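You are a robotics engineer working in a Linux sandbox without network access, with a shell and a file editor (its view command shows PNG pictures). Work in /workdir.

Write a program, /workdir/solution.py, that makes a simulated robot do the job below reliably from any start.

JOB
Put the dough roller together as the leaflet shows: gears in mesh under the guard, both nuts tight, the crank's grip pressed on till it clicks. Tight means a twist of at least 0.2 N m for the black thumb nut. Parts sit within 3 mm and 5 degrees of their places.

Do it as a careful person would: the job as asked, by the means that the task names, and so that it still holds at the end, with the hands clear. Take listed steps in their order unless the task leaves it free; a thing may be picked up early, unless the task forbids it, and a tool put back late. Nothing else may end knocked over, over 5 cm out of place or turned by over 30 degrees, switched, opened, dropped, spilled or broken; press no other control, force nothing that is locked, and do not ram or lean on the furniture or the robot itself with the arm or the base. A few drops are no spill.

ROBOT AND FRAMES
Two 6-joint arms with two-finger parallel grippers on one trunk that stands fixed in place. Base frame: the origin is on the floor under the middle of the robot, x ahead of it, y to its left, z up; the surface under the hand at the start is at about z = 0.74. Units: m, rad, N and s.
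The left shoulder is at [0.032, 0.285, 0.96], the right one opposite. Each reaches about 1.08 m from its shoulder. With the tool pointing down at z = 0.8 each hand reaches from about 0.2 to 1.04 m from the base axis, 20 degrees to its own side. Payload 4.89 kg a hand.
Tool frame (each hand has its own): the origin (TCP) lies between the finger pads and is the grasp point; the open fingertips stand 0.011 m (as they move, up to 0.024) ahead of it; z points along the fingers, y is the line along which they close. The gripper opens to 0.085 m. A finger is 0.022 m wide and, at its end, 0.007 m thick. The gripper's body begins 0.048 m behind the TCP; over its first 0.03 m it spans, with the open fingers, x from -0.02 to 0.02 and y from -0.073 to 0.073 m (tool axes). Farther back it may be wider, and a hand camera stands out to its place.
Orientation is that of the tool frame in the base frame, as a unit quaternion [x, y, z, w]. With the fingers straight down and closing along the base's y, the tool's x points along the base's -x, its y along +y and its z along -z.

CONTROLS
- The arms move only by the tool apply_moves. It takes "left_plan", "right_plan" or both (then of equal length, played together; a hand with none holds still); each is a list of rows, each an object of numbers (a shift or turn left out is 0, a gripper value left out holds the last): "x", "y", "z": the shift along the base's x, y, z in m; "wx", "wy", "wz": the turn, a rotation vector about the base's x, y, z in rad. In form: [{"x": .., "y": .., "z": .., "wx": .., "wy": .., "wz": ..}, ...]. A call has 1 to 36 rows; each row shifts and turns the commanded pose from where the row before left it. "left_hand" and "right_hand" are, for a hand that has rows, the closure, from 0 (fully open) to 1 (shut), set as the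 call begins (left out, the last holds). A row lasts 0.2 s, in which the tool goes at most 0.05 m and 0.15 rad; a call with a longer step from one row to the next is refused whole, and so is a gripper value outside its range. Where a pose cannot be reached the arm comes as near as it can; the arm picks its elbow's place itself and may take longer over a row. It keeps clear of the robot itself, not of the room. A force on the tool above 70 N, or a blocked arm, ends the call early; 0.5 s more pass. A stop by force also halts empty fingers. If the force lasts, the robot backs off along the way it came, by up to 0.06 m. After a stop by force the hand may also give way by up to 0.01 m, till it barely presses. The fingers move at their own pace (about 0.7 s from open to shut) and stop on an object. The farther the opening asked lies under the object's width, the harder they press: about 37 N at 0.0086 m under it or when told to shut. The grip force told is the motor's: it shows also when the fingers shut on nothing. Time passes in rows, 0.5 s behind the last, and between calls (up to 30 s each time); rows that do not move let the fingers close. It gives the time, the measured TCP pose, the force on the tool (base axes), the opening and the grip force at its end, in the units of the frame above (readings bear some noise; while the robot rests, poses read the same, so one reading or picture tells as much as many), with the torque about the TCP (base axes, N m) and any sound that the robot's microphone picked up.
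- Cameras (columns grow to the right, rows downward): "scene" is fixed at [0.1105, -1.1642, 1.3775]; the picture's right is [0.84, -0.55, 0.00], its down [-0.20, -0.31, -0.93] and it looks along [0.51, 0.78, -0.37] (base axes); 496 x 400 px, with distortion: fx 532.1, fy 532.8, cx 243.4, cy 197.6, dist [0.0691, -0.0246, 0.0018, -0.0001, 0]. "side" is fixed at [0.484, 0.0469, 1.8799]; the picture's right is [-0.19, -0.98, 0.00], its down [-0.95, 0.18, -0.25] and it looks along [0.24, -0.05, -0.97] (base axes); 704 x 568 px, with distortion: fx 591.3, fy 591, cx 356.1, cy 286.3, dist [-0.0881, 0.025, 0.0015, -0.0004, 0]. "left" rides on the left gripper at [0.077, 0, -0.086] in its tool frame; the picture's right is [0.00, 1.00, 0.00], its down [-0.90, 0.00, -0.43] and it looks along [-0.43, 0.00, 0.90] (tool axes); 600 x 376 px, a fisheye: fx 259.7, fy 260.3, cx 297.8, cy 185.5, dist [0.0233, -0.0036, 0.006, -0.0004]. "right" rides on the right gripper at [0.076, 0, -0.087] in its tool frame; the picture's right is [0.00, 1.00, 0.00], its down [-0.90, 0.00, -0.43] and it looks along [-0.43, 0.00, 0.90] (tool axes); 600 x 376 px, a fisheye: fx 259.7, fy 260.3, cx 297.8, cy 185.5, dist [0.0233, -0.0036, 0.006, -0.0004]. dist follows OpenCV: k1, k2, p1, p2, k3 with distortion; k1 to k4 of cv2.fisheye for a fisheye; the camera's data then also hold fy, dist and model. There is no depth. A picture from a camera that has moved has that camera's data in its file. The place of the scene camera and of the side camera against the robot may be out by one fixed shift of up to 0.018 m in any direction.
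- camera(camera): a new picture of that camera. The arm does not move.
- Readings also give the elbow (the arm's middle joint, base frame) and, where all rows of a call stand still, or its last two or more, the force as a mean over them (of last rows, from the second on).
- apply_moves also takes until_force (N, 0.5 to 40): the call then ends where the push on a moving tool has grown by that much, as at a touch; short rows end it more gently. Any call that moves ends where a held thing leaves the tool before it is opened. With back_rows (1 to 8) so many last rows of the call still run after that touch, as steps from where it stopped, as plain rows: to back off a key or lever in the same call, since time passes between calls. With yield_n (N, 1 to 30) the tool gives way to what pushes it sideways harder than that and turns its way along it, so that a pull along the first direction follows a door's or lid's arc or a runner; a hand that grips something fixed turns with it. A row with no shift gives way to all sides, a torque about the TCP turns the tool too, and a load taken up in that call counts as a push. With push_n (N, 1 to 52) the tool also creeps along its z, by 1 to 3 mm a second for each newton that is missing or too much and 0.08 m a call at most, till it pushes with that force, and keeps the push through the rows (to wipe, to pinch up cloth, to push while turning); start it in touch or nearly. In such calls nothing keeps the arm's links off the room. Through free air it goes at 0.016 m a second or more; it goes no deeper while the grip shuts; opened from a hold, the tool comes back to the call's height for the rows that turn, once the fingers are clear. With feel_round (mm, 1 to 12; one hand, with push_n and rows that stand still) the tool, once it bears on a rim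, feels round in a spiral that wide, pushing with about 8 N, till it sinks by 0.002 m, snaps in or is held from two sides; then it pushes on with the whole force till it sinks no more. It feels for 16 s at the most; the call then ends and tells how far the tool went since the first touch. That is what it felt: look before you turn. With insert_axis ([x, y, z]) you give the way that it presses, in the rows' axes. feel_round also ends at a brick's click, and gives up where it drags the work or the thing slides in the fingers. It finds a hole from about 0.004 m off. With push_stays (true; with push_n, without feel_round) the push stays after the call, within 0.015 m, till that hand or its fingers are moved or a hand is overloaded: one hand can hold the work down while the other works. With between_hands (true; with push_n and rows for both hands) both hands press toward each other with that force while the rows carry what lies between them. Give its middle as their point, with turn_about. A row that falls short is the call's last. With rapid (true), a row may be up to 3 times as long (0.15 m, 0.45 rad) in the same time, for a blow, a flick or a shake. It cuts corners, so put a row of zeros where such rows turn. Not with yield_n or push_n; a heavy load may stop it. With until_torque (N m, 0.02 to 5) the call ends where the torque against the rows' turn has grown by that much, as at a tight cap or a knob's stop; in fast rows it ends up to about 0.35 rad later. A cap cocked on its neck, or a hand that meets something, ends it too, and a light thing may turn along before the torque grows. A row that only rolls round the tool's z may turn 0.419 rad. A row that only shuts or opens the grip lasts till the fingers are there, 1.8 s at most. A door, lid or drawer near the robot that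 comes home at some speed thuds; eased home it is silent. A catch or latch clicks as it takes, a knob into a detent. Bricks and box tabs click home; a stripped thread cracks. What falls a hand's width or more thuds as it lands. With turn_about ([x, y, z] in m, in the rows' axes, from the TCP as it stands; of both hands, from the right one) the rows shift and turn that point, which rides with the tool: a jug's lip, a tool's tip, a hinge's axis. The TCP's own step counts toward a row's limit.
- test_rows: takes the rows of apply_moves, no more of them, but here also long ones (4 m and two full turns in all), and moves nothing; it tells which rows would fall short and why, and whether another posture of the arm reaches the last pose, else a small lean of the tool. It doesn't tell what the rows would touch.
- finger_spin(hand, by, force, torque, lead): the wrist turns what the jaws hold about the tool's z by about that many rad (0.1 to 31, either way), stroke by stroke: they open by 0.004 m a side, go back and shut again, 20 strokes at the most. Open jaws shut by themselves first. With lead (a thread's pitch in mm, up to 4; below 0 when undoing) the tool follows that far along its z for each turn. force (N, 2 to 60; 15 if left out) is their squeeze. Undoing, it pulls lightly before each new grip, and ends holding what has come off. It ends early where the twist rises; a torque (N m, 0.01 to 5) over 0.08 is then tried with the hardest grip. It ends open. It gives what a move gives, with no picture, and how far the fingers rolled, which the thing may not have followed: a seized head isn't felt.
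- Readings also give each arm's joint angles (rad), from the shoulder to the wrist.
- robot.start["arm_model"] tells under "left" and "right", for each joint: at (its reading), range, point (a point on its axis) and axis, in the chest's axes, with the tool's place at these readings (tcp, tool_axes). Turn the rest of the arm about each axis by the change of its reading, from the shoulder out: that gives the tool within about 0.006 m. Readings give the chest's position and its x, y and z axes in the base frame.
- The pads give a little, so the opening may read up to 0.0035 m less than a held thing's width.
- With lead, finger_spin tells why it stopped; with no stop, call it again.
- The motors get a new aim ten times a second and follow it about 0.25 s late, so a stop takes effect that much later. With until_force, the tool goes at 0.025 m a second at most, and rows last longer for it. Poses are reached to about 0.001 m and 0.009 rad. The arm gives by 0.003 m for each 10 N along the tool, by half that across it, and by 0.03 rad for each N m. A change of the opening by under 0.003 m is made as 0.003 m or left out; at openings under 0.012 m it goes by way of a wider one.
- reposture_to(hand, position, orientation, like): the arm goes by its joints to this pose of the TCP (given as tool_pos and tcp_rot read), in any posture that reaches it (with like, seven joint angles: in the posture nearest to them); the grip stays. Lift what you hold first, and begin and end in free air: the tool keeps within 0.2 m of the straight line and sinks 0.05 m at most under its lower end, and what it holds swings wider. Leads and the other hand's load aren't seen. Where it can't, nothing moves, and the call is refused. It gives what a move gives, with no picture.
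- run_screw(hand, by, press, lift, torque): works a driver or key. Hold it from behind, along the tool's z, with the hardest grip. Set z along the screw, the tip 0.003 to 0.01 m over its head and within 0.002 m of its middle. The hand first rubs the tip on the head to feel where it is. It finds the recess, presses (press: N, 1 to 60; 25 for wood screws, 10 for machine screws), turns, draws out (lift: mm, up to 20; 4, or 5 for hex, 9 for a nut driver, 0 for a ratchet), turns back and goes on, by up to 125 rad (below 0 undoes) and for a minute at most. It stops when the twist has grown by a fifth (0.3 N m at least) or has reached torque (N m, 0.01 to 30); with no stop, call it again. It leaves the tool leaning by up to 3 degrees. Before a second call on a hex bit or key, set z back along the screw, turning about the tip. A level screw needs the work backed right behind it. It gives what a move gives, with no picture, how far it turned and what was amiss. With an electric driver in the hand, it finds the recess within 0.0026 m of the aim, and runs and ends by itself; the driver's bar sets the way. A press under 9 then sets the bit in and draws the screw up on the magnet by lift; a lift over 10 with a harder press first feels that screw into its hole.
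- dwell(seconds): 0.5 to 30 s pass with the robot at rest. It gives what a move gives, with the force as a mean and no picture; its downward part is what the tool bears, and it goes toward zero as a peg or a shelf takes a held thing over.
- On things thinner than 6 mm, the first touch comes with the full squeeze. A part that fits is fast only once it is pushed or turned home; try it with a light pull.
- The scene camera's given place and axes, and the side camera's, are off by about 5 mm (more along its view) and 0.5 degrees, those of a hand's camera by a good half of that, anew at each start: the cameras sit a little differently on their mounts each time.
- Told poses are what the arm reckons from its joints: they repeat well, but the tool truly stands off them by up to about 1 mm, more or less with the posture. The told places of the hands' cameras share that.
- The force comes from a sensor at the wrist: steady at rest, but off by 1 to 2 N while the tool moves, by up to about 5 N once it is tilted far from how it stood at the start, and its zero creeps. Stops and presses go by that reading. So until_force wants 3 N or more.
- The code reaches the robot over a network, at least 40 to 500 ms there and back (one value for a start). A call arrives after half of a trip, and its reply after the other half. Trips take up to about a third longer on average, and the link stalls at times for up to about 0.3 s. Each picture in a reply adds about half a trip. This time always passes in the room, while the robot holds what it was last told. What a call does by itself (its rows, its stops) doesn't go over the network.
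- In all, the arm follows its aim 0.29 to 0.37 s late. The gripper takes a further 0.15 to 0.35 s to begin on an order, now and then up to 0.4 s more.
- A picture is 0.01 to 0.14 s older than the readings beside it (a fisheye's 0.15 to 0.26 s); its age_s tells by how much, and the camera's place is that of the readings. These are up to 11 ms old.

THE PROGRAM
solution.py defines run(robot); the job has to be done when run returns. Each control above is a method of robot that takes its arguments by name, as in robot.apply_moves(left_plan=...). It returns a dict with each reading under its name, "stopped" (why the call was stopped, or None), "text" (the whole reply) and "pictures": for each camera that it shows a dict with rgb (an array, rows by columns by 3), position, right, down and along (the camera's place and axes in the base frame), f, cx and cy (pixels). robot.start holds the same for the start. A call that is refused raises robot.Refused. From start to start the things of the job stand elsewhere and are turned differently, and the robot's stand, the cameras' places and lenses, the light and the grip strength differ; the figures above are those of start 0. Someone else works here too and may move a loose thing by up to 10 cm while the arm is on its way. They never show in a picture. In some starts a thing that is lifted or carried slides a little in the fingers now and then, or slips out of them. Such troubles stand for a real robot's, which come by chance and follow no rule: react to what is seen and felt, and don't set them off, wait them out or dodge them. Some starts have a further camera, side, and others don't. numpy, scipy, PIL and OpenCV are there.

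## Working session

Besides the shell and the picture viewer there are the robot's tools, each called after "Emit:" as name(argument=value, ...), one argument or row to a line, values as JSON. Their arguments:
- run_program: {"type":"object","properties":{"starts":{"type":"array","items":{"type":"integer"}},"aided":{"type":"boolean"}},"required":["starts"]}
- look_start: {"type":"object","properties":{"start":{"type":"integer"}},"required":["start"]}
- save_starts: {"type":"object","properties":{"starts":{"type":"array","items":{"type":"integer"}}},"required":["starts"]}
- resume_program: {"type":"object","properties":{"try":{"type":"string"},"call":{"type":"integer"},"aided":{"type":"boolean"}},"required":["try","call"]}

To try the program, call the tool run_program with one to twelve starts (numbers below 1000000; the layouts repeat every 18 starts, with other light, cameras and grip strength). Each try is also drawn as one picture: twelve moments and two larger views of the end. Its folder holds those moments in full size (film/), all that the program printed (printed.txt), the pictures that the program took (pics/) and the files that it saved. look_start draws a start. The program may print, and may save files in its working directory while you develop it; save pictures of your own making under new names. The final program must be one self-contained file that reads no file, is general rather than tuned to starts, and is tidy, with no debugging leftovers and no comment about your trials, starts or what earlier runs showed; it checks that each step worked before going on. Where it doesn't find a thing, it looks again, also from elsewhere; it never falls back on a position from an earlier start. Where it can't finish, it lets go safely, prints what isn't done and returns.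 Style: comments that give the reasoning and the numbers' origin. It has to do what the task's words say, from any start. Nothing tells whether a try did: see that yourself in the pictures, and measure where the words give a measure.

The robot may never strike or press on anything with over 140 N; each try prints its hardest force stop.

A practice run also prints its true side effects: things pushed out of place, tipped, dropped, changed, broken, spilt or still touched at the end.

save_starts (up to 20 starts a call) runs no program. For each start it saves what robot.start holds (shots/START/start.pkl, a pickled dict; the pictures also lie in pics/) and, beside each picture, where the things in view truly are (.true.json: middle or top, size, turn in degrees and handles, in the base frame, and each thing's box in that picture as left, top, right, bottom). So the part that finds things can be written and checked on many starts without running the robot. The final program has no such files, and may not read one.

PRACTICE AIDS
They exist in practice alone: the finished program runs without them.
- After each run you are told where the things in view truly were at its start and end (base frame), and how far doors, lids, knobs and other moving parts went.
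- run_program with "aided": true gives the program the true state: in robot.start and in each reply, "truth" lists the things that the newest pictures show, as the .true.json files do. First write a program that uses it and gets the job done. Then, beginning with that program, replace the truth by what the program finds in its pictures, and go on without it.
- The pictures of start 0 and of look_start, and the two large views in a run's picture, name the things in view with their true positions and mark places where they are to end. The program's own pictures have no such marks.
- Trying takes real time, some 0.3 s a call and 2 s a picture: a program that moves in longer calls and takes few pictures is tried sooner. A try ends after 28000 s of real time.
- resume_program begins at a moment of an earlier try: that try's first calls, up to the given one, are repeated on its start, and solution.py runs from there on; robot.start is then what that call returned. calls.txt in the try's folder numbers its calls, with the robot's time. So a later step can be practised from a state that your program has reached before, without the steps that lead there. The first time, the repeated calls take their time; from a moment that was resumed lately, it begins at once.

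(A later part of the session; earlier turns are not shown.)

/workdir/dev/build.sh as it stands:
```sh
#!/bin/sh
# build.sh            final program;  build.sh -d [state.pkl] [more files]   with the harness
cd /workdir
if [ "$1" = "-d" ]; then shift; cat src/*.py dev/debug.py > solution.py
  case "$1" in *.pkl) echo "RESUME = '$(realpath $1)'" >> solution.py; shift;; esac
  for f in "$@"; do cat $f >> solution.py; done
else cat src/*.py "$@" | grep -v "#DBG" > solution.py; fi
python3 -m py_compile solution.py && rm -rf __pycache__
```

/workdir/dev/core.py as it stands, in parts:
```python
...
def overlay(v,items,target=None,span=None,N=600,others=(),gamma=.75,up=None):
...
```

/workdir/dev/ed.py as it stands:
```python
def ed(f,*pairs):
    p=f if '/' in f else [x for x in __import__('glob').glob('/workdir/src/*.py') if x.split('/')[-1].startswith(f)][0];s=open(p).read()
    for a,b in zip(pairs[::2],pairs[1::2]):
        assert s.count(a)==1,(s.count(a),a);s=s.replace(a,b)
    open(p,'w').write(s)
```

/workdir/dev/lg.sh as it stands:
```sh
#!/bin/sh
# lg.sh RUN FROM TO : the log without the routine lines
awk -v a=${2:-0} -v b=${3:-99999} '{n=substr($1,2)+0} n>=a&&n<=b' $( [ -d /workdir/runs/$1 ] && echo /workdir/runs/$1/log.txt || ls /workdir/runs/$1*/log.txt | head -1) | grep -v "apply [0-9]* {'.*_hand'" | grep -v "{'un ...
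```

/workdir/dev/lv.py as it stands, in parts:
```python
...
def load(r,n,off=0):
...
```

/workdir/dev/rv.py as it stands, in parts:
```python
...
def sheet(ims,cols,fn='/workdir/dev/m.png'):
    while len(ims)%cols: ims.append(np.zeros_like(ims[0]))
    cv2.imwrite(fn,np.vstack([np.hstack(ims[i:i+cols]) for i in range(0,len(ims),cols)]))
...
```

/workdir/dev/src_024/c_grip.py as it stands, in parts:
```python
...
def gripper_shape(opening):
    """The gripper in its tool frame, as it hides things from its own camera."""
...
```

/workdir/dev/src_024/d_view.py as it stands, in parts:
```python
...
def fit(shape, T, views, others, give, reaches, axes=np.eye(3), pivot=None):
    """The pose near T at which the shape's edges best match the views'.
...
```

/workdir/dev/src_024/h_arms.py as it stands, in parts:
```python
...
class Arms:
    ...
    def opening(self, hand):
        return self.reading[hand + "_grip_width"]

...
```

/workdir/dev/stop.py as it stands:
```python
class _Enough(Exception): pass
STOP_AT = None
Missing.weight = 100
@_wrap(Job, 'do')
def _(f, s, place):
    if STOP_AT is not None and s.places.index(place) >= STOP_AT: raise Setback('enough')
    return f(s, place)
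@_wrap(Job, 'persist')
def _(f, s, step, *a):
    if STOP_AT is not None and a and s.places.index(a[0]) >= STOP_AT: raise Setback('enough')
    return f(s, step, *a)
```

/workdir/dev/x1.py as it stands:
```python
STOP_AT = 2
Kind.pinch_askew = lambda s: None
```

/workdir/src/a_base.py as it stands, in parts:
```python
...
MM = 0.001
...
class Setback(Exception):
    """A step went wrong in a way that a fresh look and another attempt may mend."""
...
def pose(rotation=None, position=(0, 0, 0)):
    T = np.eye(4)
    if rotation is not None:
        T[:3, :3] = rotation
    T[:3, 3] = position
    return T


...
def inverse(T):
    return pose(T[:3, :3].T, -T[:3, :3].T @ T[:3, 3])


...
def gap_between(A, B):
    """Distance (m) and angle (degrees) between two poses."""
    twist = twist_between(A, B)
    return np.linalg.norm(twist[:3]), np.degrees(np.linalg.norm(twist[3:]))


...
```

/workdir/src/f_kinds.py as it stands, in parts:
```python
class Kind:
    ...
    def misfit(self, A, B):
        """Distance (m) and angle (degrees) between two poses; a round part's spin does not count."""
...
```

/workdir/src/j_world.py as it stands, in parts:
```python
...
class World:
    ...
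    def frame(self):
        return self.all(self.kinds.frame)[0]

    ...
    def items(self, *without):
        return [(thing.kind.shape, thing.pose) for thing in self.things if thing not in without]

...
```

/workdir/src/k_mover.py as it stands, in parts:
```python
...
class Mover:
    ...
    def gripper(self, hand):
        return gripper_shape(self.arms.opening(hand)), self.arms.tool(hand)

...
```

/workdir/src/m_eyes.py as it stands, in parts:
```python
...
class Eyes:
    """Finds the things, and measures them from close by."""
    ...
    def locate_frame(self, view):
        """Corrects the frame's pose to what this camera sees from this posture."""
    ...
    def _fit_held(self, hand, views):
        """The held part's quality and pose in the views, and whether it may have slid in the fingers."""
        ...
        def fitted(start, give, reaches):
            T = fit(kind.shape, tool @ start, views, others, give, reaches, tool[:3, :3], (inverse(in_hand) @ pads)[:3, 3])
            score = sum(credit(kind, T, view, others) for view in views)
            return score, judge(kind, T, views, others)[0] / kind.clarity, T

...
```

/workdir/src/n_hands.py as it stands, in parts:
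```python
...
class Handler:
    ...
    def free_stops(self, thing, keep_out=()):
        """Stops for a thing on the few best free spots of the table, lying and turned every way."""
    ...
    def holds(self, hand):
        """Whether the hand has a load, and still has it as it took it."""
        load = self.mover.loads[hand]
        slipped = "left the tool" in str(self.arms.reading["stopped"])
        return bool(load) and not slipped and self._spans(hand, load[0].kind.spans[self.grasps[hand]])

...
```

```bash
cd /workdir && cat src/k_mover.py; cat dev/core.py; cat dev/debug.py
```

```text
# ---------------------------------------------------------------------------------------------
# Getting about
# ---------------------------------------------------------------------------------------------

# An idle arm waits folded at its own side, out of the other one's way.
PARKED = joints_for("right", shift(0.3, -0.62, 1.2) @ DOWN)


def raised(q, angle):
    """The posture with the shoulder drawn back and the tool's direction kept."""
    return q - angle * np.array([0, 1, 0, 1, 0, 0])


def joint_line(hand, a, b, step, swing):
    """Postures after a up to b, so close that the tool goes at most step (m) and swing (rad)."""
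    count = 2
    while True:
        postures = np.linspace(a, b, count + 1)
        tools = tool_at(hand, postures)
        steps = np.linalg.norm(np.diff(tools[:, :3, 3], axis=0), axis=1)
        cosines = (np.einsum("nij,nij->n", tools[1:, :3, :3], tools[:-1, :3, :3]) - 1) / 2
        excess = max(steps.max() / step, np.arccos(min(1, cosines.min())) / swing)
        if excess <= 1:
            return postures[1:]
        count = int(count * excess) + 1


@functools.lru_cache
def viewpoints(distance, elevations):
    """Tool poses whose camera sees the origin 12 degrees above the picture's middle, past the fingers."""
    return np.array([turn(EZ, azimuth) @ turn(EY, 90 + elevation) @ shift(z=-distance) @ turn(EZ, roll)
                     @ turn(EX, -12) @ inverse(CAMERA_ON_TOOL) for elevation in elevations
                     for azimuth in range(0, 360, 30) for roll in range(0, 360, 30)])


class Trip:
    """Finds a free way between two postures: the postures after start, up to the goal, or None."""

    # Long ways are gone this high over the table: above the guard, the tallest loose part,
    # in case somebody has put it elsewhere.
    HEIGHT = 0.16
    # A load is kept lower where there is room, so that it neither falls hard nor rolls far if it
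    # slips. It gets a wider berth there, as it may have swung in the fingers.
    LOAD_HEIGHTS = 0.05, 0.075, 0.1, 0.125
    MARGIN, LOAD_MARGIN = 0.012, 0.025

    def __init__(self, hand, goal, spheres, obstacles, start):
        """The spheres cover the hand and its load."""
        self.hand, self.start, self.goal, self.spheres, self.obstacles = hand, start, goal, spheres, obstacles

    def _room(self, postures):
        # Work on a part may have left the arm a little beyond the joint ranges that plans keep to.
        within = np.clip(postures, JOINT_LOW + 1e-3, JOINT_HIGH - 1e-3)
        return min(self.obstacles.clearance(placed(tool_at(self.hand, postures), self.spheres)),
                   self.obstacles.arm_clearance(self.hand, within))

    def _height(self, a, b=None):
        """The least height of hand and load over the table, in a posture or on the way to another."""
        postures = a if b is None else np.linspace(a, b, 12)
        return placed(tool_at(self.hand, postures), self.spheres)[..., 2].min() - 0.004 - FLOOR

    def _clear(self, a, b, margin=MARGIN):
        # Near an end that is itself close to something, it is enough not to come closer.
        gap = min([1] + [self._room(end) for end in (a, b) if end is self.start or end is self.goal])
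        margin = min(margin, 0.8 * gap, gap - 0.5 * MM)
        postures = joint_line(self.hand, a, b, 0.015, 0.1)
        return all(self._room(part) > margin for part in np.array_split(postures, len(postures) // 8 + 1))

    def _shifted(self, q, by):
        return joints_for(self.hand, moved(tool_at(self.hand, q), by))

    def _aloft(self, q, extra, straight):
        """A posture at the height for long ways: straight up if that is asked and in reach, else swung up."""
        above = self._shifted(q, EZ * (max(0, self.HEIGHT - self._height(q)) + 0.4 * extra))
        if straight and np.isfinite(strain(above)):
            return above
        enough = (angle for angle in np.arange(0, 0.9, 0.03) if self._height(raised(q, angle)) > self.HEIGHT)
        return raised(q, next(enough, 0.9) + extra)

    def low_start(self, off_frame):
        """The postures for a load's first stretch: straight toward the goal and low, for as far as there is room.
        One that has to rise anyway does so before it is over the frame, out of which it would be hard to get."""
        if self._height(self.start) > self.LOAD_HEIGHTS[-1]:
            return []
        way, tools = [self.start], tool_at(self.hand, np.array([self.start, self.goal]))
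        stations = [self.start, *joint_line(self.hand, self.start, self.goal, 0.05, 0.4)]
        spots = np.linspace(*tools[:, :3, 3], len(stations))
        if self._height(self.goal) > self.LOAD_HEIGHTS[-1]:
            spots = itertools.takewhile(lambda spot: off_frame(spot) > 0.06, spots)
        for q, spot in zip(stations, spots):
            onto_line = (spot - tool_at(self.hand, q)[:3, 3]) * (1, 1, 0)
            for height in self.LOAD_HEIGHTS:
                low = self._shifted(q, onto_line + (height - self._height(q)) * EZ)
                if (np.isfinite(strain(low)) and np.abs(low - q).max() < 1.5
                        and self._room(low) > self.LOAD_MARGIN and self._clear(way[-1], low, self.LOAD_MARGIN)):
                    way.append(low)
                    break
            else:
                break
        return way[1:]

    def direct_way(self):
        twist = twist_between(*tool_at(self.hand, np.array([self.start, self.goal])))
        short = np.linalg.norm(twist[:2]) < 0.06 and np.linalg.norm(twist[3:]) < 0.52
        if (short or self._height(self.start, self.goal) > self.HEIGHT) and self._clear(self.start, self.goal):
            return [self.goal]

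    def high_way(self):
        """Ways grow from both ends until two of them can be joined: first simply higher and higher,
        then with ever wider detours."""
        random, trees = np.random.default_rng(0), ([[self.start]], [[self.goal]])
        for attempt, (own, other) in itertools.product(range(250), (trees, trees[::-1])):
            spread = max(0, attempt - 11) / 250 * np.array([0.6, 0.6, 0.9, 0.9, 0.9, 1.5])
            way = own[random.integers(len(own)) if attempt > 40 and attempt % 2 else 0]
            via = self._aloft(way[-1], 0.08 * (attempt % 6), attempt % 12 < 6) + spread * random.normal(size=6)
            if np.isfinite(strain(via)) and self._height(via) > self.HEIGHT - 0.01 and self._clear(way[-1], via):
                own.append(way + [via])
                for back in other[1:][-2:]:
                    if self._height(via, back[-1]) > self.HEIGHT - 0.01 and self._clear(via, back[-1]):
                        whole = own[-1] + back[::-1]
                        return whole[1:] if own is trees[0] else whole[-2::-1]


class Mover:
    """Takes the arms from pose to pose without touching anything."""

    def __init__(self, arms, world):
        self.arms, self.world = arms, world
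        # For each hand, None or the thing that it holds and that thing's pose in the tool frame.
        self.loads = {hand: None for hand in HANDS}
        # The tool poses at which something went wrong: the next attempt had better be different.
        self.troubles = []

    def wariness(self, tools):
        """A cost for each of the tool poses: 2 for every trouble within some 3 cm and 15 degrees of it."""
        costs = np.zeros(tools.shape[:-2])
        for T in self.troubles:
            cosines = ((tools[..., :3, :3] * T[:3, :3]).sum((-1, -2)) - 1) / 2
            costs += 2 * np.exp(20 * (cosines - 1) - ((tools[..., :3, 3] - T[:3, 3]) ** 2).sum(-1) / 0.04 ** 2)
        return costs

    def obstacles(self, hand, *without, other_at=None):
        """What this hand has to spare; the other arm counts where it is, or in the postures given."""
        held = [load[0] for load in self.loads.values() if load]
        other = OTHER[hand]
        other_arm = stout_spheres(other, self.arms.joints(other) if other_at is None else other_at).reshape(-1, 4)
        return Obstacles(self.world.items(*held, *without) + self.world.unseen, other_arm)

    def _spheres(self, hand):
        spheres = hand_spheres(self.arms.opening(hand))
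        if self.loads[hand]:
            thing, in_hand = self.loads[hand]
            spheres = np.r_[spheres, placed(in_hand, thing.kind.spheres)]
        return spheres

    def route(self, hand, goal):
        """The way to the joints goal as legs, each a list of postures, after which the arm pauses."""
        trip = functools.partial(Trip, hand, goal, self._spheres(hand), self.obstacles(hand))
        start = self.arms.joints(hand)
        low = trip(start).low_start(self.world.off_frame) if self.loads[hand] and not trip(start).direct_way() else []
        for legs in [[low[:1], low[1:]]] * (len(low) > 2) + [[]]:
            rest = trip(low[-1] if legs else start)
            way = rest.direct_way() or rest.high_way()
            if way:
                return legs + [[q] for q in way]
        self.troubles.append(tool_at(hand, goal))
        raise Setback("there is no free way for the arm")

    def go(self, hand, goal, alone=True):
        """Brings the tool to goal; the other arm makes room first, unless it is wanted where it is."""
        if alone:
            self.park(OTHER[hand])
        joints = joints_for(hand, goal)
        if not np.isfinite(strain(joints)):
            raise Setback("a pose is out of reach")
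        # Rows stay under the robot's limits of 0.05 m and 0.15 rad; loads are carried more slowly.
        step = 0.028 if self.loads[hand] else 0.047
        path, last = line_between(self.arms.aim[hand], self.arms.tool(hand), step), self.arms.joints(hand)
        for leg in self.route(hand, joints):
            for posture in leg:
                if np.abs(posture - last).max() > 1e-3:
                    path += list(tool_at(hand, joint_line(hand, last, posture, step, 0.135)))
                last = posture
            # The arm runs late, and would cut the corner.
            path.append(path[-1])
        stopped = self.arms.follow({hand: path + [goal]}, rest=1)
        distance, angle = gap_between(self.arms.tool(hand), goal)
        if stopped or distance > 0.008 or angle > 3:
            self.troubles.append(goal)
            raise Setback(stopped or "the arm fell short of a pose")

    def park(self, hand):
        if np.abs(self.arms.joints(hand) - PARKED).max() > 0.05:
            self.go(hand, tool_at(hand, PARKED), alone=False)

    def gripper(self, hand):
        return gripper_shape(self.arms.opening(hand)), self.arms.tool(hand)

    def look(self, hand):
        if self.loads[hand]:
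            thing, in_hand = self.loads[hand]
            thing.pose = self.arms.tool(hand) @ in_hand
        return self.arms.look(hand, self.world.items())

    def look_at(self, points, distance, elevations, hands=HANDS, unlike=(), through=(), beside=None):
        """An empty hand's picture of one or more points from that far, if possible from other sides than the
        views in unlike. The things in through may stand in the line of sight. The other arm is parked
        first, unless beside holds the postures that it is at work in."""
        points = np.reshape(points, (-1, 3))
        target, lowest = points.mean(0), FLOOR + Trip.HEIGHT * (1 if beside is None else 0.5)
        tools = moved(viewpoints(distance, elevations), target)
        cameras = tools @ CAMERA_ON_TOOL
        costs, postures = [], []
        for hand in hands:
            postures.append(joints_for(hand, tools))
            cost = strain(postures[-1]) + 0.15 * np.nan_to_num(np.abs(postures[-1] - self.arms.joints(hand))).sum(1)
            cost += 5 * np.linalg.norm(apply(MIRROR[hand], ARM_BASE) - target)
            for view in unlike:
                same_side = unit(cameras[:, :3, 3] - target) @ unit(view.camera[:3, 3] - target)
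                same_roll = cameras[:, :3, 0] @ view.camera[:3, 0]
                cost += 3 * np.exp(4 * (same_side - 1)) + 1.5 * np.exp(1.5 * (same_roll - 1))
            costs.append(cost + 1.5 * (1 + tools[:, 2, 2]) + self.wariness(tools))
        blockers = self.world.items(*through) + ([] if beside is None else [self.gripper(OTHER[hands[0]])])
        obstacles = [self.obstacles(hand, other_at=PARKED if beside is None else beside) for hand in hands]

        def shown(eye):
            """The share of the points that show from there. A single point has to do so by a margin."""
            return 1 - np.mean(np.any([np.zeros(len(points))] + [
                shape.hides(apply(inverse(T), eye), apply(inverse(T), points), 0.005 if len(points) == 1 else 0.001)
                for shape, T in blockers], 0))

        for k, n in zip(*np.unravel_index(np.argsort(costs, axis=None), np.shape(costs))):
            if not np.isfinite(costs[k][n]):
                break
            hand, spheres = hands[k], placed(tools[n], hand_spheres(FULL_OPENING))
            if (spheres[:, 2].min() > lowest
                    and min(obstacles[k].clearance(spheres), obstacles[k].arm_clearance(hand, postures[k][n])) > 0.03
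                    and shown(cameras[n, :3, 3]) > 0.4):
                self.go(hand, tools[n], alone=beside is None)
                self.arms.open_to(hand, FULL_OPENING)
                return self.look(hand)
        if distance < 0.5:
            return self.look_at(points, distance + 0.06, elevations, hands, unlike, through, beside)
        if beside is None and through is not self.world.things:
            # Something that lies deep between others shows at least in part from right above.
            return self.look_at(points, 0.26, (70, 85), HANDS, unlike, self.world.things)
        raise Setback("no camera can be brought to look there")
import glob,pickle,json
L=lambda *a:None
for _f in sorted(x.split('/')[-1][:-3] for x in glob.glob('/workdir/src/*.py')): exec(compile(open(f'/workdir/src/{_f}.py').read(),_f,'exec'))
def tool_of(r,h): return pose(Rotation.from_quat(r[h+'_tcp_rot']).as_matrix(),r[h+'_tool_pos'])
S0=pickle.load(open('/workdir/shots/0/start.pkl','rb'))
NOM={h:inverse(tool_of(S0,h))@View(h,S0['pictures'][h],{}).told for h in HANDS}
def loadv(fn,mounts):
    p,r=pickle.load(open(fn,'rb')); tag=fn.split('/')[-1][:-4]
    h='right' if tag[:2] in('gd','bd') or tag in('t_top','t_c','pl_top') else 'left'
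    v=View(h,p,mounts,None,.085); v.tool=v.told@inverse(NOM[h]); v.tag=tag; return v
def overlay(v,items,target=None,span=None,N=600,others=(),gamma=.75,up=None):
    eye=v.camera[:3,3]
    if target is None: target=apply(items[0][1],items[0][0].middle)
    if span is None: span=items[0][0].radius*2.3
    d=unit(target-eye)
    if up is None: up=EZ if d[2]>-.95 else EX
    r=unit(np.cross(d,up)); dn=np.cross(d,r); g=(np.arange(N)-N/2+.5)*span/N
    uv=v.project(target+g[None,:,None]*r+g[:,None,None]*dn).astype(np.float32)
    im=cv2.remap(v.rgb,uv[...,0],uv[...,1],cv2.INTER_CUBIC); im=np.ascontiguousarray((255*(im/255.)**gamma).astype(np.uint8)[...,::-1])
    for k,(sh,T) in enumerate(items):
        P,_=v.visible_edges(sh,T,[o for o in list(items)+list(others) if o[1] is not T]); Y=apply(T,P)-eye
        s=np.linalg.norm(target-eye)/np.maximum(Y@d,1e-3); q=np.c_[(Y@r)*s,(Y@dn)*s]*N/span+N/2-.5
        for x in q[(np.abs(q)<2*N).all(1)]: cv2.circle(im,tuple(int(a) for a in x*16),17,[(0,255,0),(255,0,255),(0,0,255),(255,255,0)][k%4],-1,cv2.LINE_AA,4)
    cv2.putText(im,getattr(v,'tag',''),(5,18),0,.6,(0,255,255),2); return im
def sheet(ims,cols,fn='m.png'):
    ims=list(ims)
    while len(ims)%cols: ims.append(np.zeros_like(ims[0]))
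    cv2.imwrite('/workdir/dev/'+fn,np.vstack([np.hstack(ims[i:i+cols]) for i in range(0,len(ims),cols)]))

np.set_printoptions(precision=2,suppress=True,linewidth=170)
def truth_pose(K,t):
    n=t['name'];c=np.array(t['centre']);Z=lambda a:shift(c[0],c[1],.74)@turn(EZ,t['yaw']+a)
    if 'frame' in n:return K.frame,Z(0)@K.frame.first_rest
    if 'bronze' in n:return K.bronze,Z(0)@K.bronze.first_rest
    if 'keeper' in n:return K.keeper,Z(0)@K.keeper.first_rest
    if 'thumb' in n:return K.nut,Z(0)@K.nut.first_rest
    if 'dough' in n:return K.table,Z(0)@K.table.first_rest
    if 'top plate' in n:return K.plate,Z(0)@K.plate.first_rest
    if 'roller crank' in n:return K.crank,Z(180)@K.crank.first_rest
    if 'guard' in n:return K.guard,Z(0)@K.guard.rests[0 if t['tilt']<45 else 1]
    if 'walnut' in n:return K.grip,Z(0)@K.grip.first_rest
    if 'long' in n:return K.drive,Z(-156)@K.drive.first_rest
    if 'short' in n:return K.top,Z(-159)@K.top.first_rest
    if 'board' in n and t['size'][0]>.2:return K.board,Z(0)@K.board.first_rest
    return None,None


# ---- development harness ----
import pickle, time, os, traceback
np.set_printoptions(precision=2, suppress=True, linewidth=200)
_LOG = open('log.txt', 'w'); _N = [0]; _J = []
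def L(*a):
    print(f'[{_N[0]}]', *a, file=_LOG); _LOG.flush()
def _tw(A, B, axes=np.eye(3)):
    t = twist_between(A, B); return f'{t[:3] @ axes * 1e3} {np.degrees(t[3:] @ axes)}'
def _overlay(v, items, target=None, span=None, N=420, others=(), gamma=.75):
    eye = v.camera[:3, 3]
    if target is None: target = apply(items[0][1], items[0][0].middle)
    if span is None: span = max(items[0][0].radius * 2.3, .07)
    d = unit(target - eye); up = -v.camera[:3, 1]
    r = unit(np.cross(d, up)); dn = np.cross(d, r); g = (np.arange(N) - N / 2 + .5) * span / N
    uv = v.project(target + g[None, :, None] * r + g[:, None, None] * dn).astype(np.float32)
    im = cv2.remap(v.rgb, uv[..., 0], uv[..., 1], cv2.INTER_CUBIC); im = np.ascontiguousarray((255 * (im / 255.) ** gamma).astype(np.uint8)[..., ::-1])
    for k, (sh, T) in enumerate(items):
        P, _ = v.visible_edges(sh, T, [o for o in list(items) + list(others) if o[1] is not T]); Y = apply(T, P) - eye
        s = np.linalg.norm(target - eye) / np.maximum(Y @ d, 1e-3); q = np.c_[(Y @ r) * s, (Y @ dn) * s] * N / span + N / 2 - .5
        for x in q[(np.abs(q) < 2 * N).all(1)]: cv2.circle(im, tuple(int(a) for a in x * 16), 15, [(0, 255, 0), (255, 0, 255)][min(k, 1)], -1, cv2.LINE_AA, 4)
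    return im
def _shot(tag, v, thing):
    W = _J[0].world
    im = _overlay(v, [(thing.kind.shape, thing.pose), (W.frame.kind.shape, W.frame.pose)][:1 + (thing is not W.frame)], others=W.items(thing, W.frame))
    cv2.putText(im, f'{v.n} {tag}', (5, 18), 0, .6, (0, 255, 255), 2); cv2.imwrite(f'o_{v.n:03d}_{tag}.jpg', im)
class _Proxy:
    def __init__(s, robot): s.r = robot; s.Refused = robot.Refused; s.start = robot.start
    def __getattr__(s, name):
        f = getattr(s.r, name)
        def g(**k):
            try: r = f(**k)
            except s.Refused as e:
                L('REFUSED', name, e); raise
            _N[0] += 1
            if name != 'camera':
                hs = [h for h in HANDS if h + '_plan' in k or k.get('hand') == h]
                opts = {a: b for a, b in k.items() if not a.endswith('_plan')}
                if opts or r['stopped'] or r.get('heard'):
                    L('   .', name[:5], len(k.get(hs[0] + '_plan', ())) if hs else '', opts, f"t={r['clock']}", *[f"F{np.array(r[h + '_wrist_force'])} M{np.array(r[h + '_moment'])} w{r[h + '_grip_width']*1e3:.1f}" for h in hs], (r['stopped'] or '')[:160], r.get('heard') or '')
                if name != 'apply_moves' or 'push_n' in k: L('   TEXT', [x for x in r['text'].split('\n') if x[:4] not in ('left', 'righ', 'ches', 'cloc')])
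            return r
        return g
def _wrap(cls, name):
    def deco(w):
        f = getattr(cls, name); setattr(cls, name, lambda *a, **k: w(f, *a, **k))
    return deco
_Q = [0, 0]; _judge = judge
def judge(*a):
    _Q[:] = _judge(*a); return tuple(_Q)
_refine = refine
def refine(*a, **k):
    r = _refine(*a, **k); _Q[0] = r[1]; return r
@_wrap(Arms, 'look')
def _(f, s, hand, known):
    v = f(s, hand, known); v.n = _N[0]
    pickle.dump((hand, v.tool, v.opening, _state()), open(f'v_{v.n:03d}.pkl', 'wb'))
    return v
@_wrap(Arms, 'settle')
def _(f, s, hand, goal, *a, **k):
    n = _N[0]; r = f(s, hand, goal, *a, **k); L('  settle', _N[0] - n, _tw(goal, s.tool(hand))); return r
@_wrap(Eyes, 'measure')
def _(f, s, thing, views, off, *a):
    T = thing.pose; r = f(s, thing, views, off, *a); L('  measure', thing.kind.name, [v.n for v in views], r, f'q{_Q[0]/thing.kind.clarity:.2f} lead{thing.lead:.0f}', _tw(T, thing.pose)); _shot('m', views[-1], thing); return r
@_wrap(Eyes, 'locate_frame')
def _(f, s, view, *a):
    T = s.world.frame.pose
    try: return f(s, view, *a)
    finally: L('  frame', f'q{_Q[0]/s.world.frame.kind.clarity:.2f}', _tw(T, s.world.frame.pose, T[:3, :3]))
@_wrap(Eyes, 'locate_held')
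def _(f, s, hand, view, *a, **k):
    thing, T = s.mover.loads[hand]
    try: return f(s, hand, view, *a, **k)
    finally:
        m = shift(*thing.kind.shape.middle); L('  held', f'q{_Q[0]/thing.kind.clarity:.2f}', _tw(T @ m, s.mover.loads[hand][1] @ m)); _shot('h', view, thing)
@_wrap(Eyes, '_fit_held')
def _(f, s, hand, views):
    q, T, plain = r = f(s, hand, views); thing = s.mover.loads[hand][0]; _Q[0] = q * thing.kind.clarity
    if len(views) > 1:
        old, thing.pose = thing.pose, T; _shot('s', views[1], thing); thing.pose = old
    return r
@_wrap(Handler, 'set_aside')
def _(f, s, thing, *a):
    L('SET ASIDE', thing.kind.name); return f(s, thing, *a)
@_wrap(Eyes, 'locate_fitted')
def _(f, s, thing, view, seats):
    views = [view]; T = s.world.frame.pose @ seats[0]; q = f(s, thing, view, seats); L('  fitted', thing.kind.name, f'q{q/thing.kind.clarity:.2f}', _tw(T, thing.pose, s.world.frame.pose[:3, :3]), 'seat', (inverse(s.world.frame.pose) @ thing.pose)[:3, 3] * 1e3); _shot('f', views[-1], thing); return q
@_wrap(Eyes, 'crank_roll')
def _(f, *a):
    r = f(*a); L('  crank roll', round(r, 1)); return r
@_wrap(Eyes, 'hexagon_roll')
def _(f, *a):
    r = f(*a); L('  hexagon roll', round(r, 1)); return r
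@_wrap(Eyes, 'find_again')
def _(f, s, thing):
    L('FIND AGAIN', thing.kind.name); T = thing.pose; r = f(s, thing); L('  found', _tw(T, thing.pose)); return r
@_wrap(Eyes, 'take_stock')
def _(f, s, *a):
    f(s, *a)
    for t in s.world.things: L('STOCK', t.kind.name, t.middle * 1e3, f'q{t.quality/t.kind.clarity:.2f}')
@_wrap(Handler, 'grab')
def _(f, s, hand, thing, j, play, *a, **k):
    grasp, width = thing.kind.grasps[j], thing.kind.widths[j]
    t = thing.pose @ grasp; L(' grab', hand, thing.kind.name, f'lean{np.degrees(np.arccos(-t[2, 2] * .99999)):.0f} w{width*1e3:.1f} play{play*1e3:.0f}', apply(grasp, EZ * finger_lead(width)) * 1e3); return f(s, hand, thing, j, play, *a, **k)
@_wrap(Handler, 'nudge')
def _(f, s, thing):
    T = thing.pose; F = s.world.frame.pose; L('NUDGE', thing.kind.name, apply(inverse(F), thing.middle) * 1e3); f(s, thing); L('  nudged', _tw(T, thing.pose, F[:3, :3]))
@_wrap(Handler, 'set_down')
def _(f, s, hand, stop):
    L(' set_down', hand, stop.pose[:3, 3] * 1e3); return f(s, hand, stop)
@_wrap(Siting, 'choose')
def _(f, s):
    t = time.process_time(); site = f(s); L('SITE', 'stay' if site is None else _tw(s.world.frame.pose, site), f'cpu{time.process_time()-t:.0f}'); return site
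@_wrap(Job, 'persist')
def _(f, s, step, *a):
    def logged(*a):
        pickle.dump(_state(), open(f's_{_N[0]:03d}.pkl', 'wb'))
        L('STEP', step.__name__, getattr(a[0], 'name', '') if a else '', f"t={s.arms.reading['clock']} cpu{time.process_time():.0f}")
        try: return step(*a)
        except Setback as e:
            L('SETBACK', str(e)[:200], '<', ' '.join(x.name for x in traceback.extract_tb(e.__traceback__) if x.name not in ('_', '<lambda>', 'logged')), '>'); _S.append(str(e)[:50]); raise
    if RESUME and a and a[0].filled and s.fast(a[0]): return
    return f(s, logged, *a)
_S = []
def _state():
    J = _J[0]; W = J.world; ix = W.things.index
    return dict(things=[(t.kind.name, t.pose, t.seat, t.fallen) for t in W.things], mounts=dict(J.arms.mounts), told=J.arms.told_mounts, bounds=W.bounds, aim=dict(J.arms.aim),
                places=[(ix(p.thing) if p.thing in W.things else None, p.seat) for p in J.places], loads={h: l and (ix(l[0]), l[1]) for h, l in J.mover.loads.items()}, grasps=dict(J.handler.grasps), tight=[J.places.index(p) for p in J.tight_nuts], sounds=list(J.arms.sounds))
def _restore(J, st):
    W = J.world; K = {k.name: k for k in vars(J.kinds).values() if isinstance(k, Kind)}; W.unseen = []; W.things = []
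    for n, T, seat, fallen in st['things']:
        t = Thing(K[n], T); t.seat, t.fallen = seat, fallen; W.things.append(t)
    J.arms.mounts.update(st['mounts']); J.arms.told_mounts = st['told']; W.bounds = st['bounds']; J.arms.aim.update(st['aim']); J.handler.grasps.update(st['grasps'])
    for p, (i, seat) in zip(J.places, st['places']): p.thing, p.seat = None if i is None else W.things[i], seat
    J.tight_nuts = [J.places[k] for k in st.get('tight', (8, 9))]; J.arms.sounds = st.get('sounds', [])
    for h, l in st['loads'].items(): J.mover.loads[h] = l and (W.things[l[0]], l[1])
@_wrap(Job, '__init__')
def _(f, s, robot):
    f(s, robot); _J[:] = [s]
    if RESUME:
        _restore(s, pickle.load(open(RESUME, 'rb'))); _N[0] = int(RESUME.split('_')[-1][:-4]); s.prepare = lambda: None
        if s.world.fitted: Siting.arrange = lambda s: None
_run = run
def run(robot):
    try: _run(_Proxy(robot))
    except Exception:
        L(traceback.format_exc()); print(traceback.format_exc()[-600:])
    J = _J[0]; L('END', f"t={J.arms.reading['clock']} cpu{time.process_time():.0f}", J.arms.sounds); pickle.dump(_state(), open(f's_{_N[0]:03d}.pkl', 'wb'))
    print('calls', _N[0], 'setbacks', _S)
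RESUME = None
```

```bash
cd /workdir/dev && cat > /tmp/e1.py <<'EOF'
from ed import ed
ed('n_', '''        return self.arms.opening(hand) > max(width - 4.5 * MM, width / 2)''',
 '''        return bool(self.arms.opening(hand) > max(width - 4.5 * MM, width / 2))''',
 '''        for stop in self.origins[hand] * self.holds(hand) + sorted(self.free_stops(thing), key=lambda s: s.best[h, j]):
''', '''        origins = self.origins[hand] if self.holds(hand) else []
        for stop in origins + sorted(self.free_stops(thing), key=lambda stop: stop.best[h, j]):
''')
ed('m_', '''        rivals = [fitted(slide @ in_hand, (3, 0.5, 3, 1, 6, 1), (4, 3, 2, 1, 0.7)) for slide in slides]
''', '''        rivals, around = [], tool @ in_hand
        # A long slide is followed from one best find to the next.
        for _ in range(3):
            rivals += [fitted(slide @ inverse(tool) @ around, (3, 0.5, 3, 1, 6, 1), (4, 3, 2, 1, 0.7)) for slide in slides]
            last, (best, _, around) = around, max(rivals, key=lambda rival: rival[0])
            if best < score + 10 or kind.misfit(last, around)[0] < 5 * MM:
                break
''')
EOF
python3 /tmp/e1.py 2>&1 || (cp /tmp/e1.py ./_e.py && python3 _e.py); cat > t9.py <<'EOF'
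exec(open('/workdir/dev/lv.py').read())
import types,time
def L(*a): print(*a)
def eyes_for(run,n):
    v,W=load(run,n); E=Eyes.__new__(Eyes); E.world=W;E.kinds=K
    E.mover=types.SimpleNamespace(loads={v.name:v.load},gripper=lambda h:(gripper_shape(v.opening),v.tool))
    return v,W,E
def side(E,v,run,n):
    s,_=load(run,n); W=E.world;frame=W.frame
    others=W.items(frame)+[E.mover.gripper(v.name)]
    T=fit(frame.kind.shape,frame.pose,[s],others,(2,2,2,.15,.15,.3),(4,3,2,1,.7)); s.slack=inverse(s.camera)@frame.pose@inverse(T)@s.camera; return s
if __name__=='__main__':
    run,n=sys.argv[1],int(sys.argv[2]); v,W,E=eyes_for(run,n); E.locate_frame(v)
    vs=[v]; t=time.time(); q,T,b=E._fit_held(v.name,vs); print(q,b,time.time()-t)
    ims=[overlay(v,[(v.load[0].kind.shape,T)],span=.08,N=420)]
    if len(sys.argv)>3:
        vs.append(side(E,v,run,int(sys.argv[3]))); q,T,b=E._fit_held(v.name,vs); print(q,b)
        ims+=[overlay(x,[(v.load[0].kind.shape,T)],span=.08,N=420) for x in vs]
    sheet(ims,len(ims))
EOF
grep -n "rivals, around" ../src/m_eyes.py; python3 t9.py 027_start45 186 188
```

```text
Traceback (most recent call last):
  File "/tmp/e1.py", line 1, in <module>
    from ed import ed
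ModuleNotFoundError: No module named 'ed'
228:        rivals, around = [], tool @ in_hand
  HELD 1 64 125 SLID [-12.82  -0.83  18.32  -0.03  12.79  -0.8 ] 0.76 0.85
0.8489167208517925 True 2.927401065826416
  HELD 2 90 298 SLID [-12.4   -0.86  17.38   0.26  12.63  -1.3 ] 0.52 1.24
1.2385349408089363 True
```

View /workdir/dev/m.png

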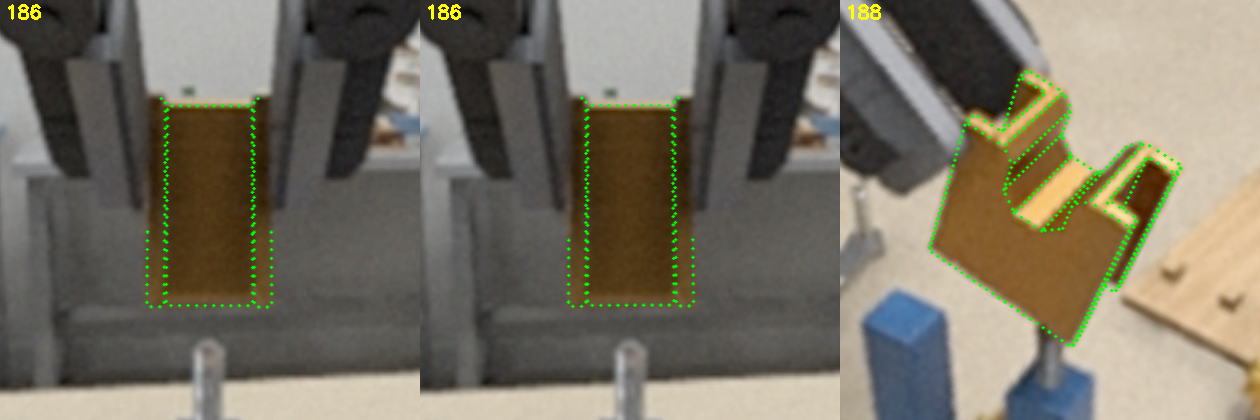

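```bash
cd /workdir/dev && cat > _e.py <<'EOF'
from ed import ed
ed('q_', '''            if gap_between(in_hand @ place.kind.grasps[self.handler.grasps[hand]], np.eye(4))[1] > 15:
                raise Setback(f"the {place.kind.name} has swung round in the fingers")
''', '''            slide, swing = gap_between(in_hand @ place.kind.grasps[self.handler.grasps[hand]], np.eye(4))
            # Beyond this the pads have too little of it to push it home.
            if slide > 0.016 or swing > 15:
                raise Setback(f"the {place.kind.name} has slid too far in the fingers")
''')
EOF
python3 _e.py; for a in "021_start38 653 655" "021_start38 320" "024_start42 448 450" "021_start41 403 405" "021_start38 572"; do echo $a; python3 t9.py $a; done; grep -n "\* bool\|\] \* (\|\] \* [a-z]" ../src/*.py | cut -c1-170
```

```text
021_start38 653 655
  HELD 1 1 12 SLID [ 3.61 -0.02 -1.6  -0.04  5.17 -0.21] 0.48 0.8
0.8018788166222575 True 0.6775846481323242
  HELD 2 20 22  [ 0.35  0.    0.18 -0.47  0.7   0.1 ] 0.61 0.63
0.6120618176244974 False
021_start38 320
  HELD 1 102 136 SLID [-4.82 -0.26 14.15  0.41 20.81  0.19] 1.12 1.37
1.374904373282912 True 1.0280506610870361
024_start42 448 450
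  HELD 1 479 621 SLID [ 0.16 -0.04 13.68  0.06  0.21  0.48] 0.95 1.29
1.2888172618125668 True 2.192514181137085
  HELD 2 598 792 SLID [ 0.26 -0.06 13.46  0.02  0.14  0.17] 0.86 1.17
1.1736189345867654 True
021_start41 403 405
  HELD 1 1043 1175 SLID [-1.7   1.13  4.73 -0.76 -4.51  0.7 ] 0.72 1.35
1.3463212916024214 True 1.1327383518218994
  HELD 2 1373 1539 SLID [-1.45 -0.95  3.07  1.37 -4.95 -0.29] 0.61 1.03
1.027235557723139 True
021_start38 572
../src/b_shape.py:50:    angle = np.arange(12)[:, None] * np.pi / 6
../src/b_shape.py:148:        close = np.linalg.norm(eye + nearest[:, None] * sight - self.middle, axis=1) < self.radius + 0.005
../src/d_view.py:134:        line = pixels[:, None] + offsets[:, None] * normals[:, None]
../src/f_kinds.py:15:        self.patches = [(colour, inner[~golden])] + [("gold", inner[golden])] * bool(golden.any())
../src/g_kin.py:142:        for shape, T in items + [(self.BODY, np.eye(4))] * room:
../src/h_arms.py:50:        paths = {hand: [*path, *[path[-1]] * rest] for hand, path in paths.items()}
../src/i_find.py:115:                score *= 0.15 + self._mean_evidence(apply(turn(EZ, yaw), inner), [colour] * len(inner))
../src/i_find.py:172:    shown[shown] = view.free(apply(view.camera, rays[shown] * (depths[shown, None] - MM)), others)
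../src/i_find.py:216:    sizes = [(8, 8, 0.3, 0.03, 0.03, 3)] + [(4, 4, 4, 0.3, 0.3, 0.3)] * 2 + [(0.4, 0.4, 0.4, 0.04, 0.04, 0.04)] * len(views)
../src/j_world.py:103:            return points + EZ * self.ground(points, without)[:, None] * (kind.footing(rest) < MM)
../src/k_mover.py:163:        for legs in [[low[:1], low[1:]]] * (len(low) > 2) + [[]]:
../src/m_eyes.py:239:        _b = max(plain or better or [_b], key=lambda rival: rival[0]); L('  HELD', len(views), round(score), round(_b[0]), 'SLID' * bool(plain) or 'd
../src/m_eyes.py:255:        L('  side', side.n, (side.camera[:3, 3] - thing.middle) @ frame.pose[:3, :3] * 1e3, np.r_[1e3, 1e3, 1e3, 57.3, 57.3, 57.3] * twist_between(frTraceback (most recent call last):
  File "/workdir/dev/t9.py", line 13, in <module>
    run,n=sys.argv[1],int(sys.argv[2]); v,W,E=eyes_for(run,n); E.locate_frame(v)
                                                               ~~~~~~~~~~~~~~^^^
  File "m_eyes", line 208, in locate_frame
Setback: the frame is not where it was
```

```bash
cd /workdir && dev/lg.sh 024_start42 600 700 200 | grep -v "settle\|frame q" | head -90; ls runs/024_start42/s_*
```

```text
[601] measure thumb nut [599, 601] True q0.86 lead65 [-0.49 7.34 -0.03] [ 0. -0. 0.81]
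[601] grab left thumb nut lean60 w25.9 play9 [-0. 0. 9.7]
[604] measure thumb nut [604] True q1.05 lead93 [ 1.07 -0.01 -0.02] [-0. 0.01 0.49]
[608] set_down left [ 530. -200. 740.]
[609] . apply 36 {} t=1928.4 F[-1.1 0.9 0.1] M[-0.1 -0.18 0.1 ] w0.0 stopped in row 24 (left hand): the held thing left the tool; the commanded pose is now the measured one thud
[609] SETBACK stopped in row 24 (left hand): the held thing left the tool; the commanded pose is now the measured one < do fill set_down go >
[614] measure frame [612, 614] True q1.17 lead30 [0.04 0.02 0.02] [ 0.05 -0.04 0.02]
[614] FIND AGAIN crank grip
[624] measure crank grip [622, 624] True q1.13 lead51 [ 0.2 -0.1 -0.05] [ 0. -0. -0.17]
[624] found [-16.09 11.33 -0. ] [ 0. -0. -1.65]
[624] FIND AGAIN thumb nut
[634] measure thumb nut [632, 634] True q0.94 lead14 [-0.08 0.14 -0.11] [ 0.87 -0.44 -0.03]
[634] found [-21.61 149.98 -25.17] [-29.12 -37.18 14.66]
[634] STEP do thumb nut at the gears' end t=1991.6 cpu387
[634] FIND AGAIN thumb nut
[644] measure thumb nut [642, 644] True q1.01 lead17 [ 0.15 0.08 -0.06] [ 0.9 0.15 -0.1 ]
[644] found [0.14 0.24 0. ] [ 1.63 1.74 -0.48]
[644] grab left thumb nut lean2 w25.9 play4 [0. 0. 7.2]
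[647] measure thumb nut [647] True q0.99 lead16 [-0.14 -0.07 0.08] [ 0.8 0.77 -0.44]
[653] HELD 1 93 98 [ 2.09 0.21 -2.4 -0.06 -18.7 -0.03] 0.7 0.66
[653] held q0.70 [0.34 0.08 0.09] [-0.05 0.02 -0.01]
[658] HELD 1 95 98 [ 3.72 0.1 -4.19 0.03 -14.22 -0. ] 0.72 0.66
[658] held q0.72 [0.1 0.06 0.02] [-0.03 -0.93 -0. ]
[662] . apply 22 {'uf': 8.0} t=2081.6 F[-0.7 -0.1 0.1] M[ 0.01 -0.09 0.02] w25.1 
[662] enter [0. 0. 0. 0.] -3.7
[663] . finge 0 {'hand': 'left', 'by': 31, 'lead': 1.0, 'torque': 0.3} t=2144.4 F[-0.4 -0.3 -0.2] M[ 0.03 -0.06 -0.01] w38.3 
[663] TEXT ['fingers rolled: 15.882', 'strokes: 6']
[663] screw [-0.42 1.15 -2.78]
[664] . finge 0 {'hand': 'left', 'by': 31, 'lead': 1.0, 'torque': 0.3} t=2207.3 F[-0.1 -0.4 0. ] M[ 0.06 -0.01 0.02] w38.3 
[664] TEXT ['fingers rolled: 15.708', 'strokes: 6']
[664] screw [-1.37 0.97 -1.68]
[665] . finge 0 {'hand': 'left', 'by': 31, 'lead': 1.0, 'torque': 0.3} t=2282.7 F[-0.1 0.2 0.2] M[-0.05 0. -0.01] w38.3 
[665] TEXT ['fingers rolled: 15.708', 'strokes: 6']
[665] screw [-1.3 0.78 -1.18]
[666] . finge 0 {'hand': 'left', 'by': 31, 'lead': 1.0, 'torque': 0.3} t=2344.3 F[-0.6 -0.3 0. ] M[ 0.05 -0.08 -0.01] w38.3 
[666] TEXT ['fingers rolled: 15.533', 'strokes: 6']
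[666] screw [-1.55 0.83 -1.48]
[667] . finge 0 {'hand': 'left', 'by': 31, 'lead': 1.0, 'torque': 0.3} t=2406.5 F[-1.1 -0.5 0.4] M[ 0.07 -0.16 0. ] w38.3 
[667] TEXT ['fingers rolled: 15.708', 'strokes: 6']
[667] screw [-1.31 1.13 -1.47]
[668] . finge 0 {'hand': 'left', 'by': 31, 'lead': 1.0, 'torque': 0.3} t=2468.4 F[-0.7 -0.6 0.2] M[ 0.08 -0.09 -0.02] w38.3 
[668] TEXT ['fingers rolled: 15.708', 'strokes: 6']
[668] screw [-0.58 1.16 -1.46]
[671] fitted thumb nut q0.70 [ 0.69 -1.05 -0.73] [0.89 0.05 0. ] seat [ 82.69 -21.05 174.17]
[674] fitted thumb nut q0.76 [ 0.32 1. -0.35] [0.03 0.03 0. ] seat [ 82.32 -19. 174.55]
[674] grab left thumb nut lean0 w25.9 play9 [0. 0. 7.2]
[681] . finge 0 {'hand': 'left', 'by': 31, 'lead': 1.0, 'torque': 0.3} t=2561.1 F[-1. 0. 0.3] M[ 0.01 -0.13 0.01] w38.3 
[681] TEXT ['fingers rolled: 20.071', 'strokes: 7']
[681] screw [-0.58 -0.73 -0.95]
[682] . finge 0 {'hand': 'left', 'by': 31, 'lead': 1.0, 'torque': 0.3} t=2623.2 F[-1.5 0.2 0.3] M[-0.02 -0.21 -0.01] w38.3 
[682] TEXT ['fingers rolled: 15.708', 'strokes: 6']
[682] screw [-0.44 -0.75 0.15]
[683] . finge 0 {'hand': 'left', 'by': 31, 'lead': 1.0, 'torque': 0.3} t=2688.4 F[-0.5 0.4 0. ] M[-0.06 -0.05 0.01] w15.2 the grip shut on nothing 
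[683] TEXT ['fingers rolled: 12.566', 'strokes: 5', 'stopped: the grip shut on nothing']
[683] screw [0.12 0.69 3.46]
[686] fitted thumb nut q0.85 [-0.05 1.28 -0.72] [-0.26 -0.08 -0. ] seat [ 81.95 -18.72 174.18]
[689] fitted thumb nut q0.81 [ 1.06 -0.28 -0.4 ] [-0.36 0.08 0. ] seat [ 83.06 -20.28 174.5 ]
[689] SETBACK the thumb nut is not fast < do >
[693] measure frame [691, 693] True q1.20 lead30 [-0.16 -0.07 -0.06] [ 0.05 -0.07 0.01]
[693] STEP do thumb nut at the gears' end t=2710.5 cpu409
[695] fitted thumb nut q0.84 [-0.21 0.89 -0.3 ] [0.27 0.03 0. ] seat [ 81.79 -19.11 174.6 ]
[697] fitted thumb nut q0.76 [ 0.82 -0.28 -0.37] [-0.09 0.07 0. ] seat [ 82.82 -20.28 174.53]
[697] grab left thumb nut lean0 w25.9 play9 [0. 0. 7.2]
runs/024_start42/s_074.pkl
runs/024_start42/s_105.pkl
runs/024_start42/s_132.pkl
runs/024_start42/s_151.pkl
runs/024_start42/s_193.pkl
runs/024_start42/s_223.pkl
runs/024_start42/s_251.pkl
runs/024_start42/s_276.pkl
runs/024_start42/s_301.pkl
runs/024_start42/s_349.pkl
runs/024_start42/s_460.pkl
runs/024_start42/s_486.pkl
runs/024_start42/s_515.pkl
runs/024_start42/s_573.pkl
runs/024_start42/s_634.pkl
runs/024_start42/s_693.pkl
runs/024_start42/s_719.pkl
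runs/024_start42/s_744.pkl
runs/024_start42/s_765.pkl
runs/024_start42/s_791.pkl
runs/024_start42/s_816.pkl
runs/024_start42/s_838.pkl
```

```bash
cd /workdir && echo "STOP_AT = 9" > dev/x1.py && dev/build.sh -d runs/024_start42/s_693.pkl dev/stop.py dev/x1.py && tail -5 solution.py
```

```text
@_wrap(Job, 'persist')
def _(f, s, step, *a):
    if STOP_AT is not None and a and s.places.index(a[0]) >= STOP_AT: raise Setback('enough')
    return f(s, step, *a)
STOP_AT = 9
```

Emit:
resume_program(
  try="024_start42",
  call=693,
)

```text
start 42: the program ran to its end; ended at 3587 s after 111 calls; force stops 0; side effects: none; picture: runs/028_start42/film.png
truly, at the start (base frame, m): blue roller frame middle [0.726, 0.107, 0.833], turned -177.0 degrees; long drive roller middle [0.742, 0.372, 0.769], turned 53.0 degrees; short top roller middle [0.81, 0.345, 0.769], turned 56.0 degrees; top plate middle [0.673, -0.213, 0.76], turned -100.0 degrees; red gear guard middle [0.931, -0.07, 0.813], turned -151.0 degrees; bronze bearing block middle [0.754, -0.37, 0.758], turned 5.0 degrees; black keeper block middle [0.57, -0.29, 0.753], turned 161.0 degrees; white dough table middle [0.785, -0.222, 0.798], turned 98.0 degrees; bronze bearing block middle [0.859, -0.048, 0.758], turned -96.0 degrees; black keeper block middle [0.53, -0.207, 0.753], turned -36.0 degrees; white dough table middle [0.999, -0.228, 0.798], turned -85.0 degrees; roller crank middle [0.553, -0.057, 0.76], turned -28.0 degrees; black thumb nut middle [0.543, 0.217, 0.747], turned -62.0 degrees; black thumb nut middle [0.566, 0.387, 0.747], turned -81.0 degrees; walnut crank grip middle [0.513, 0.071, 0.751], turned 50.0 degrees; beech parts board middle [0.776, 0.361, 0.748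], turned -102.0 degrees
truly, at the end (base frame, m): blue roller frame middle [0.662, 0.082, 0.833], turned 83.0 degrees; long drive roller middle [0.66, 0.063, 0.838], turned -7.0 degrees; short top roller middle [0.661, 0.074, 0.874], turned 173.0 degrees; top plate middle [0.659, 0.066, 0.911], turned -97.0 degrees; red gear guard middle [0.673, 0.173, 0.828], turned 84.0 degrees; bronze bearing block middle [0.67, 0.147, 0.863], turned -97.0 degrees; black keeper block middle [0.651, -0.015, 0.894], turned -96.0 degrees; white dough table middle [0.785, -0.222, 0.798], turned 98.0 degrees; bronze bearing block middle [0.651, -0.015, 0.863], turned -97.0 degrees; black keeper block middle [0.67, 0.148, 0.894], turned -97.0 degrees; white dough table middle [0.999, -0.228, 0.798], turned -85.0 degrees; roller crank middle [0.553, -0.057, 0.76], turned -28.0 degrees; black thumb nut middle [0.69, 0.145, 0.922], turned 122.0 degrees; black thumb nut middle [0.566, 0.387, 0.747], turned -81.0 degrees; walnut crank grip middle [0.497, 0.083, 0.751], turned 139.0 degrees
Stopped: enough. Not done: thumb nut at the crank's end, dough table, dough table, crank, crank's grip.
calls 804 setbacks ['the thumb nut is not fast']
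```

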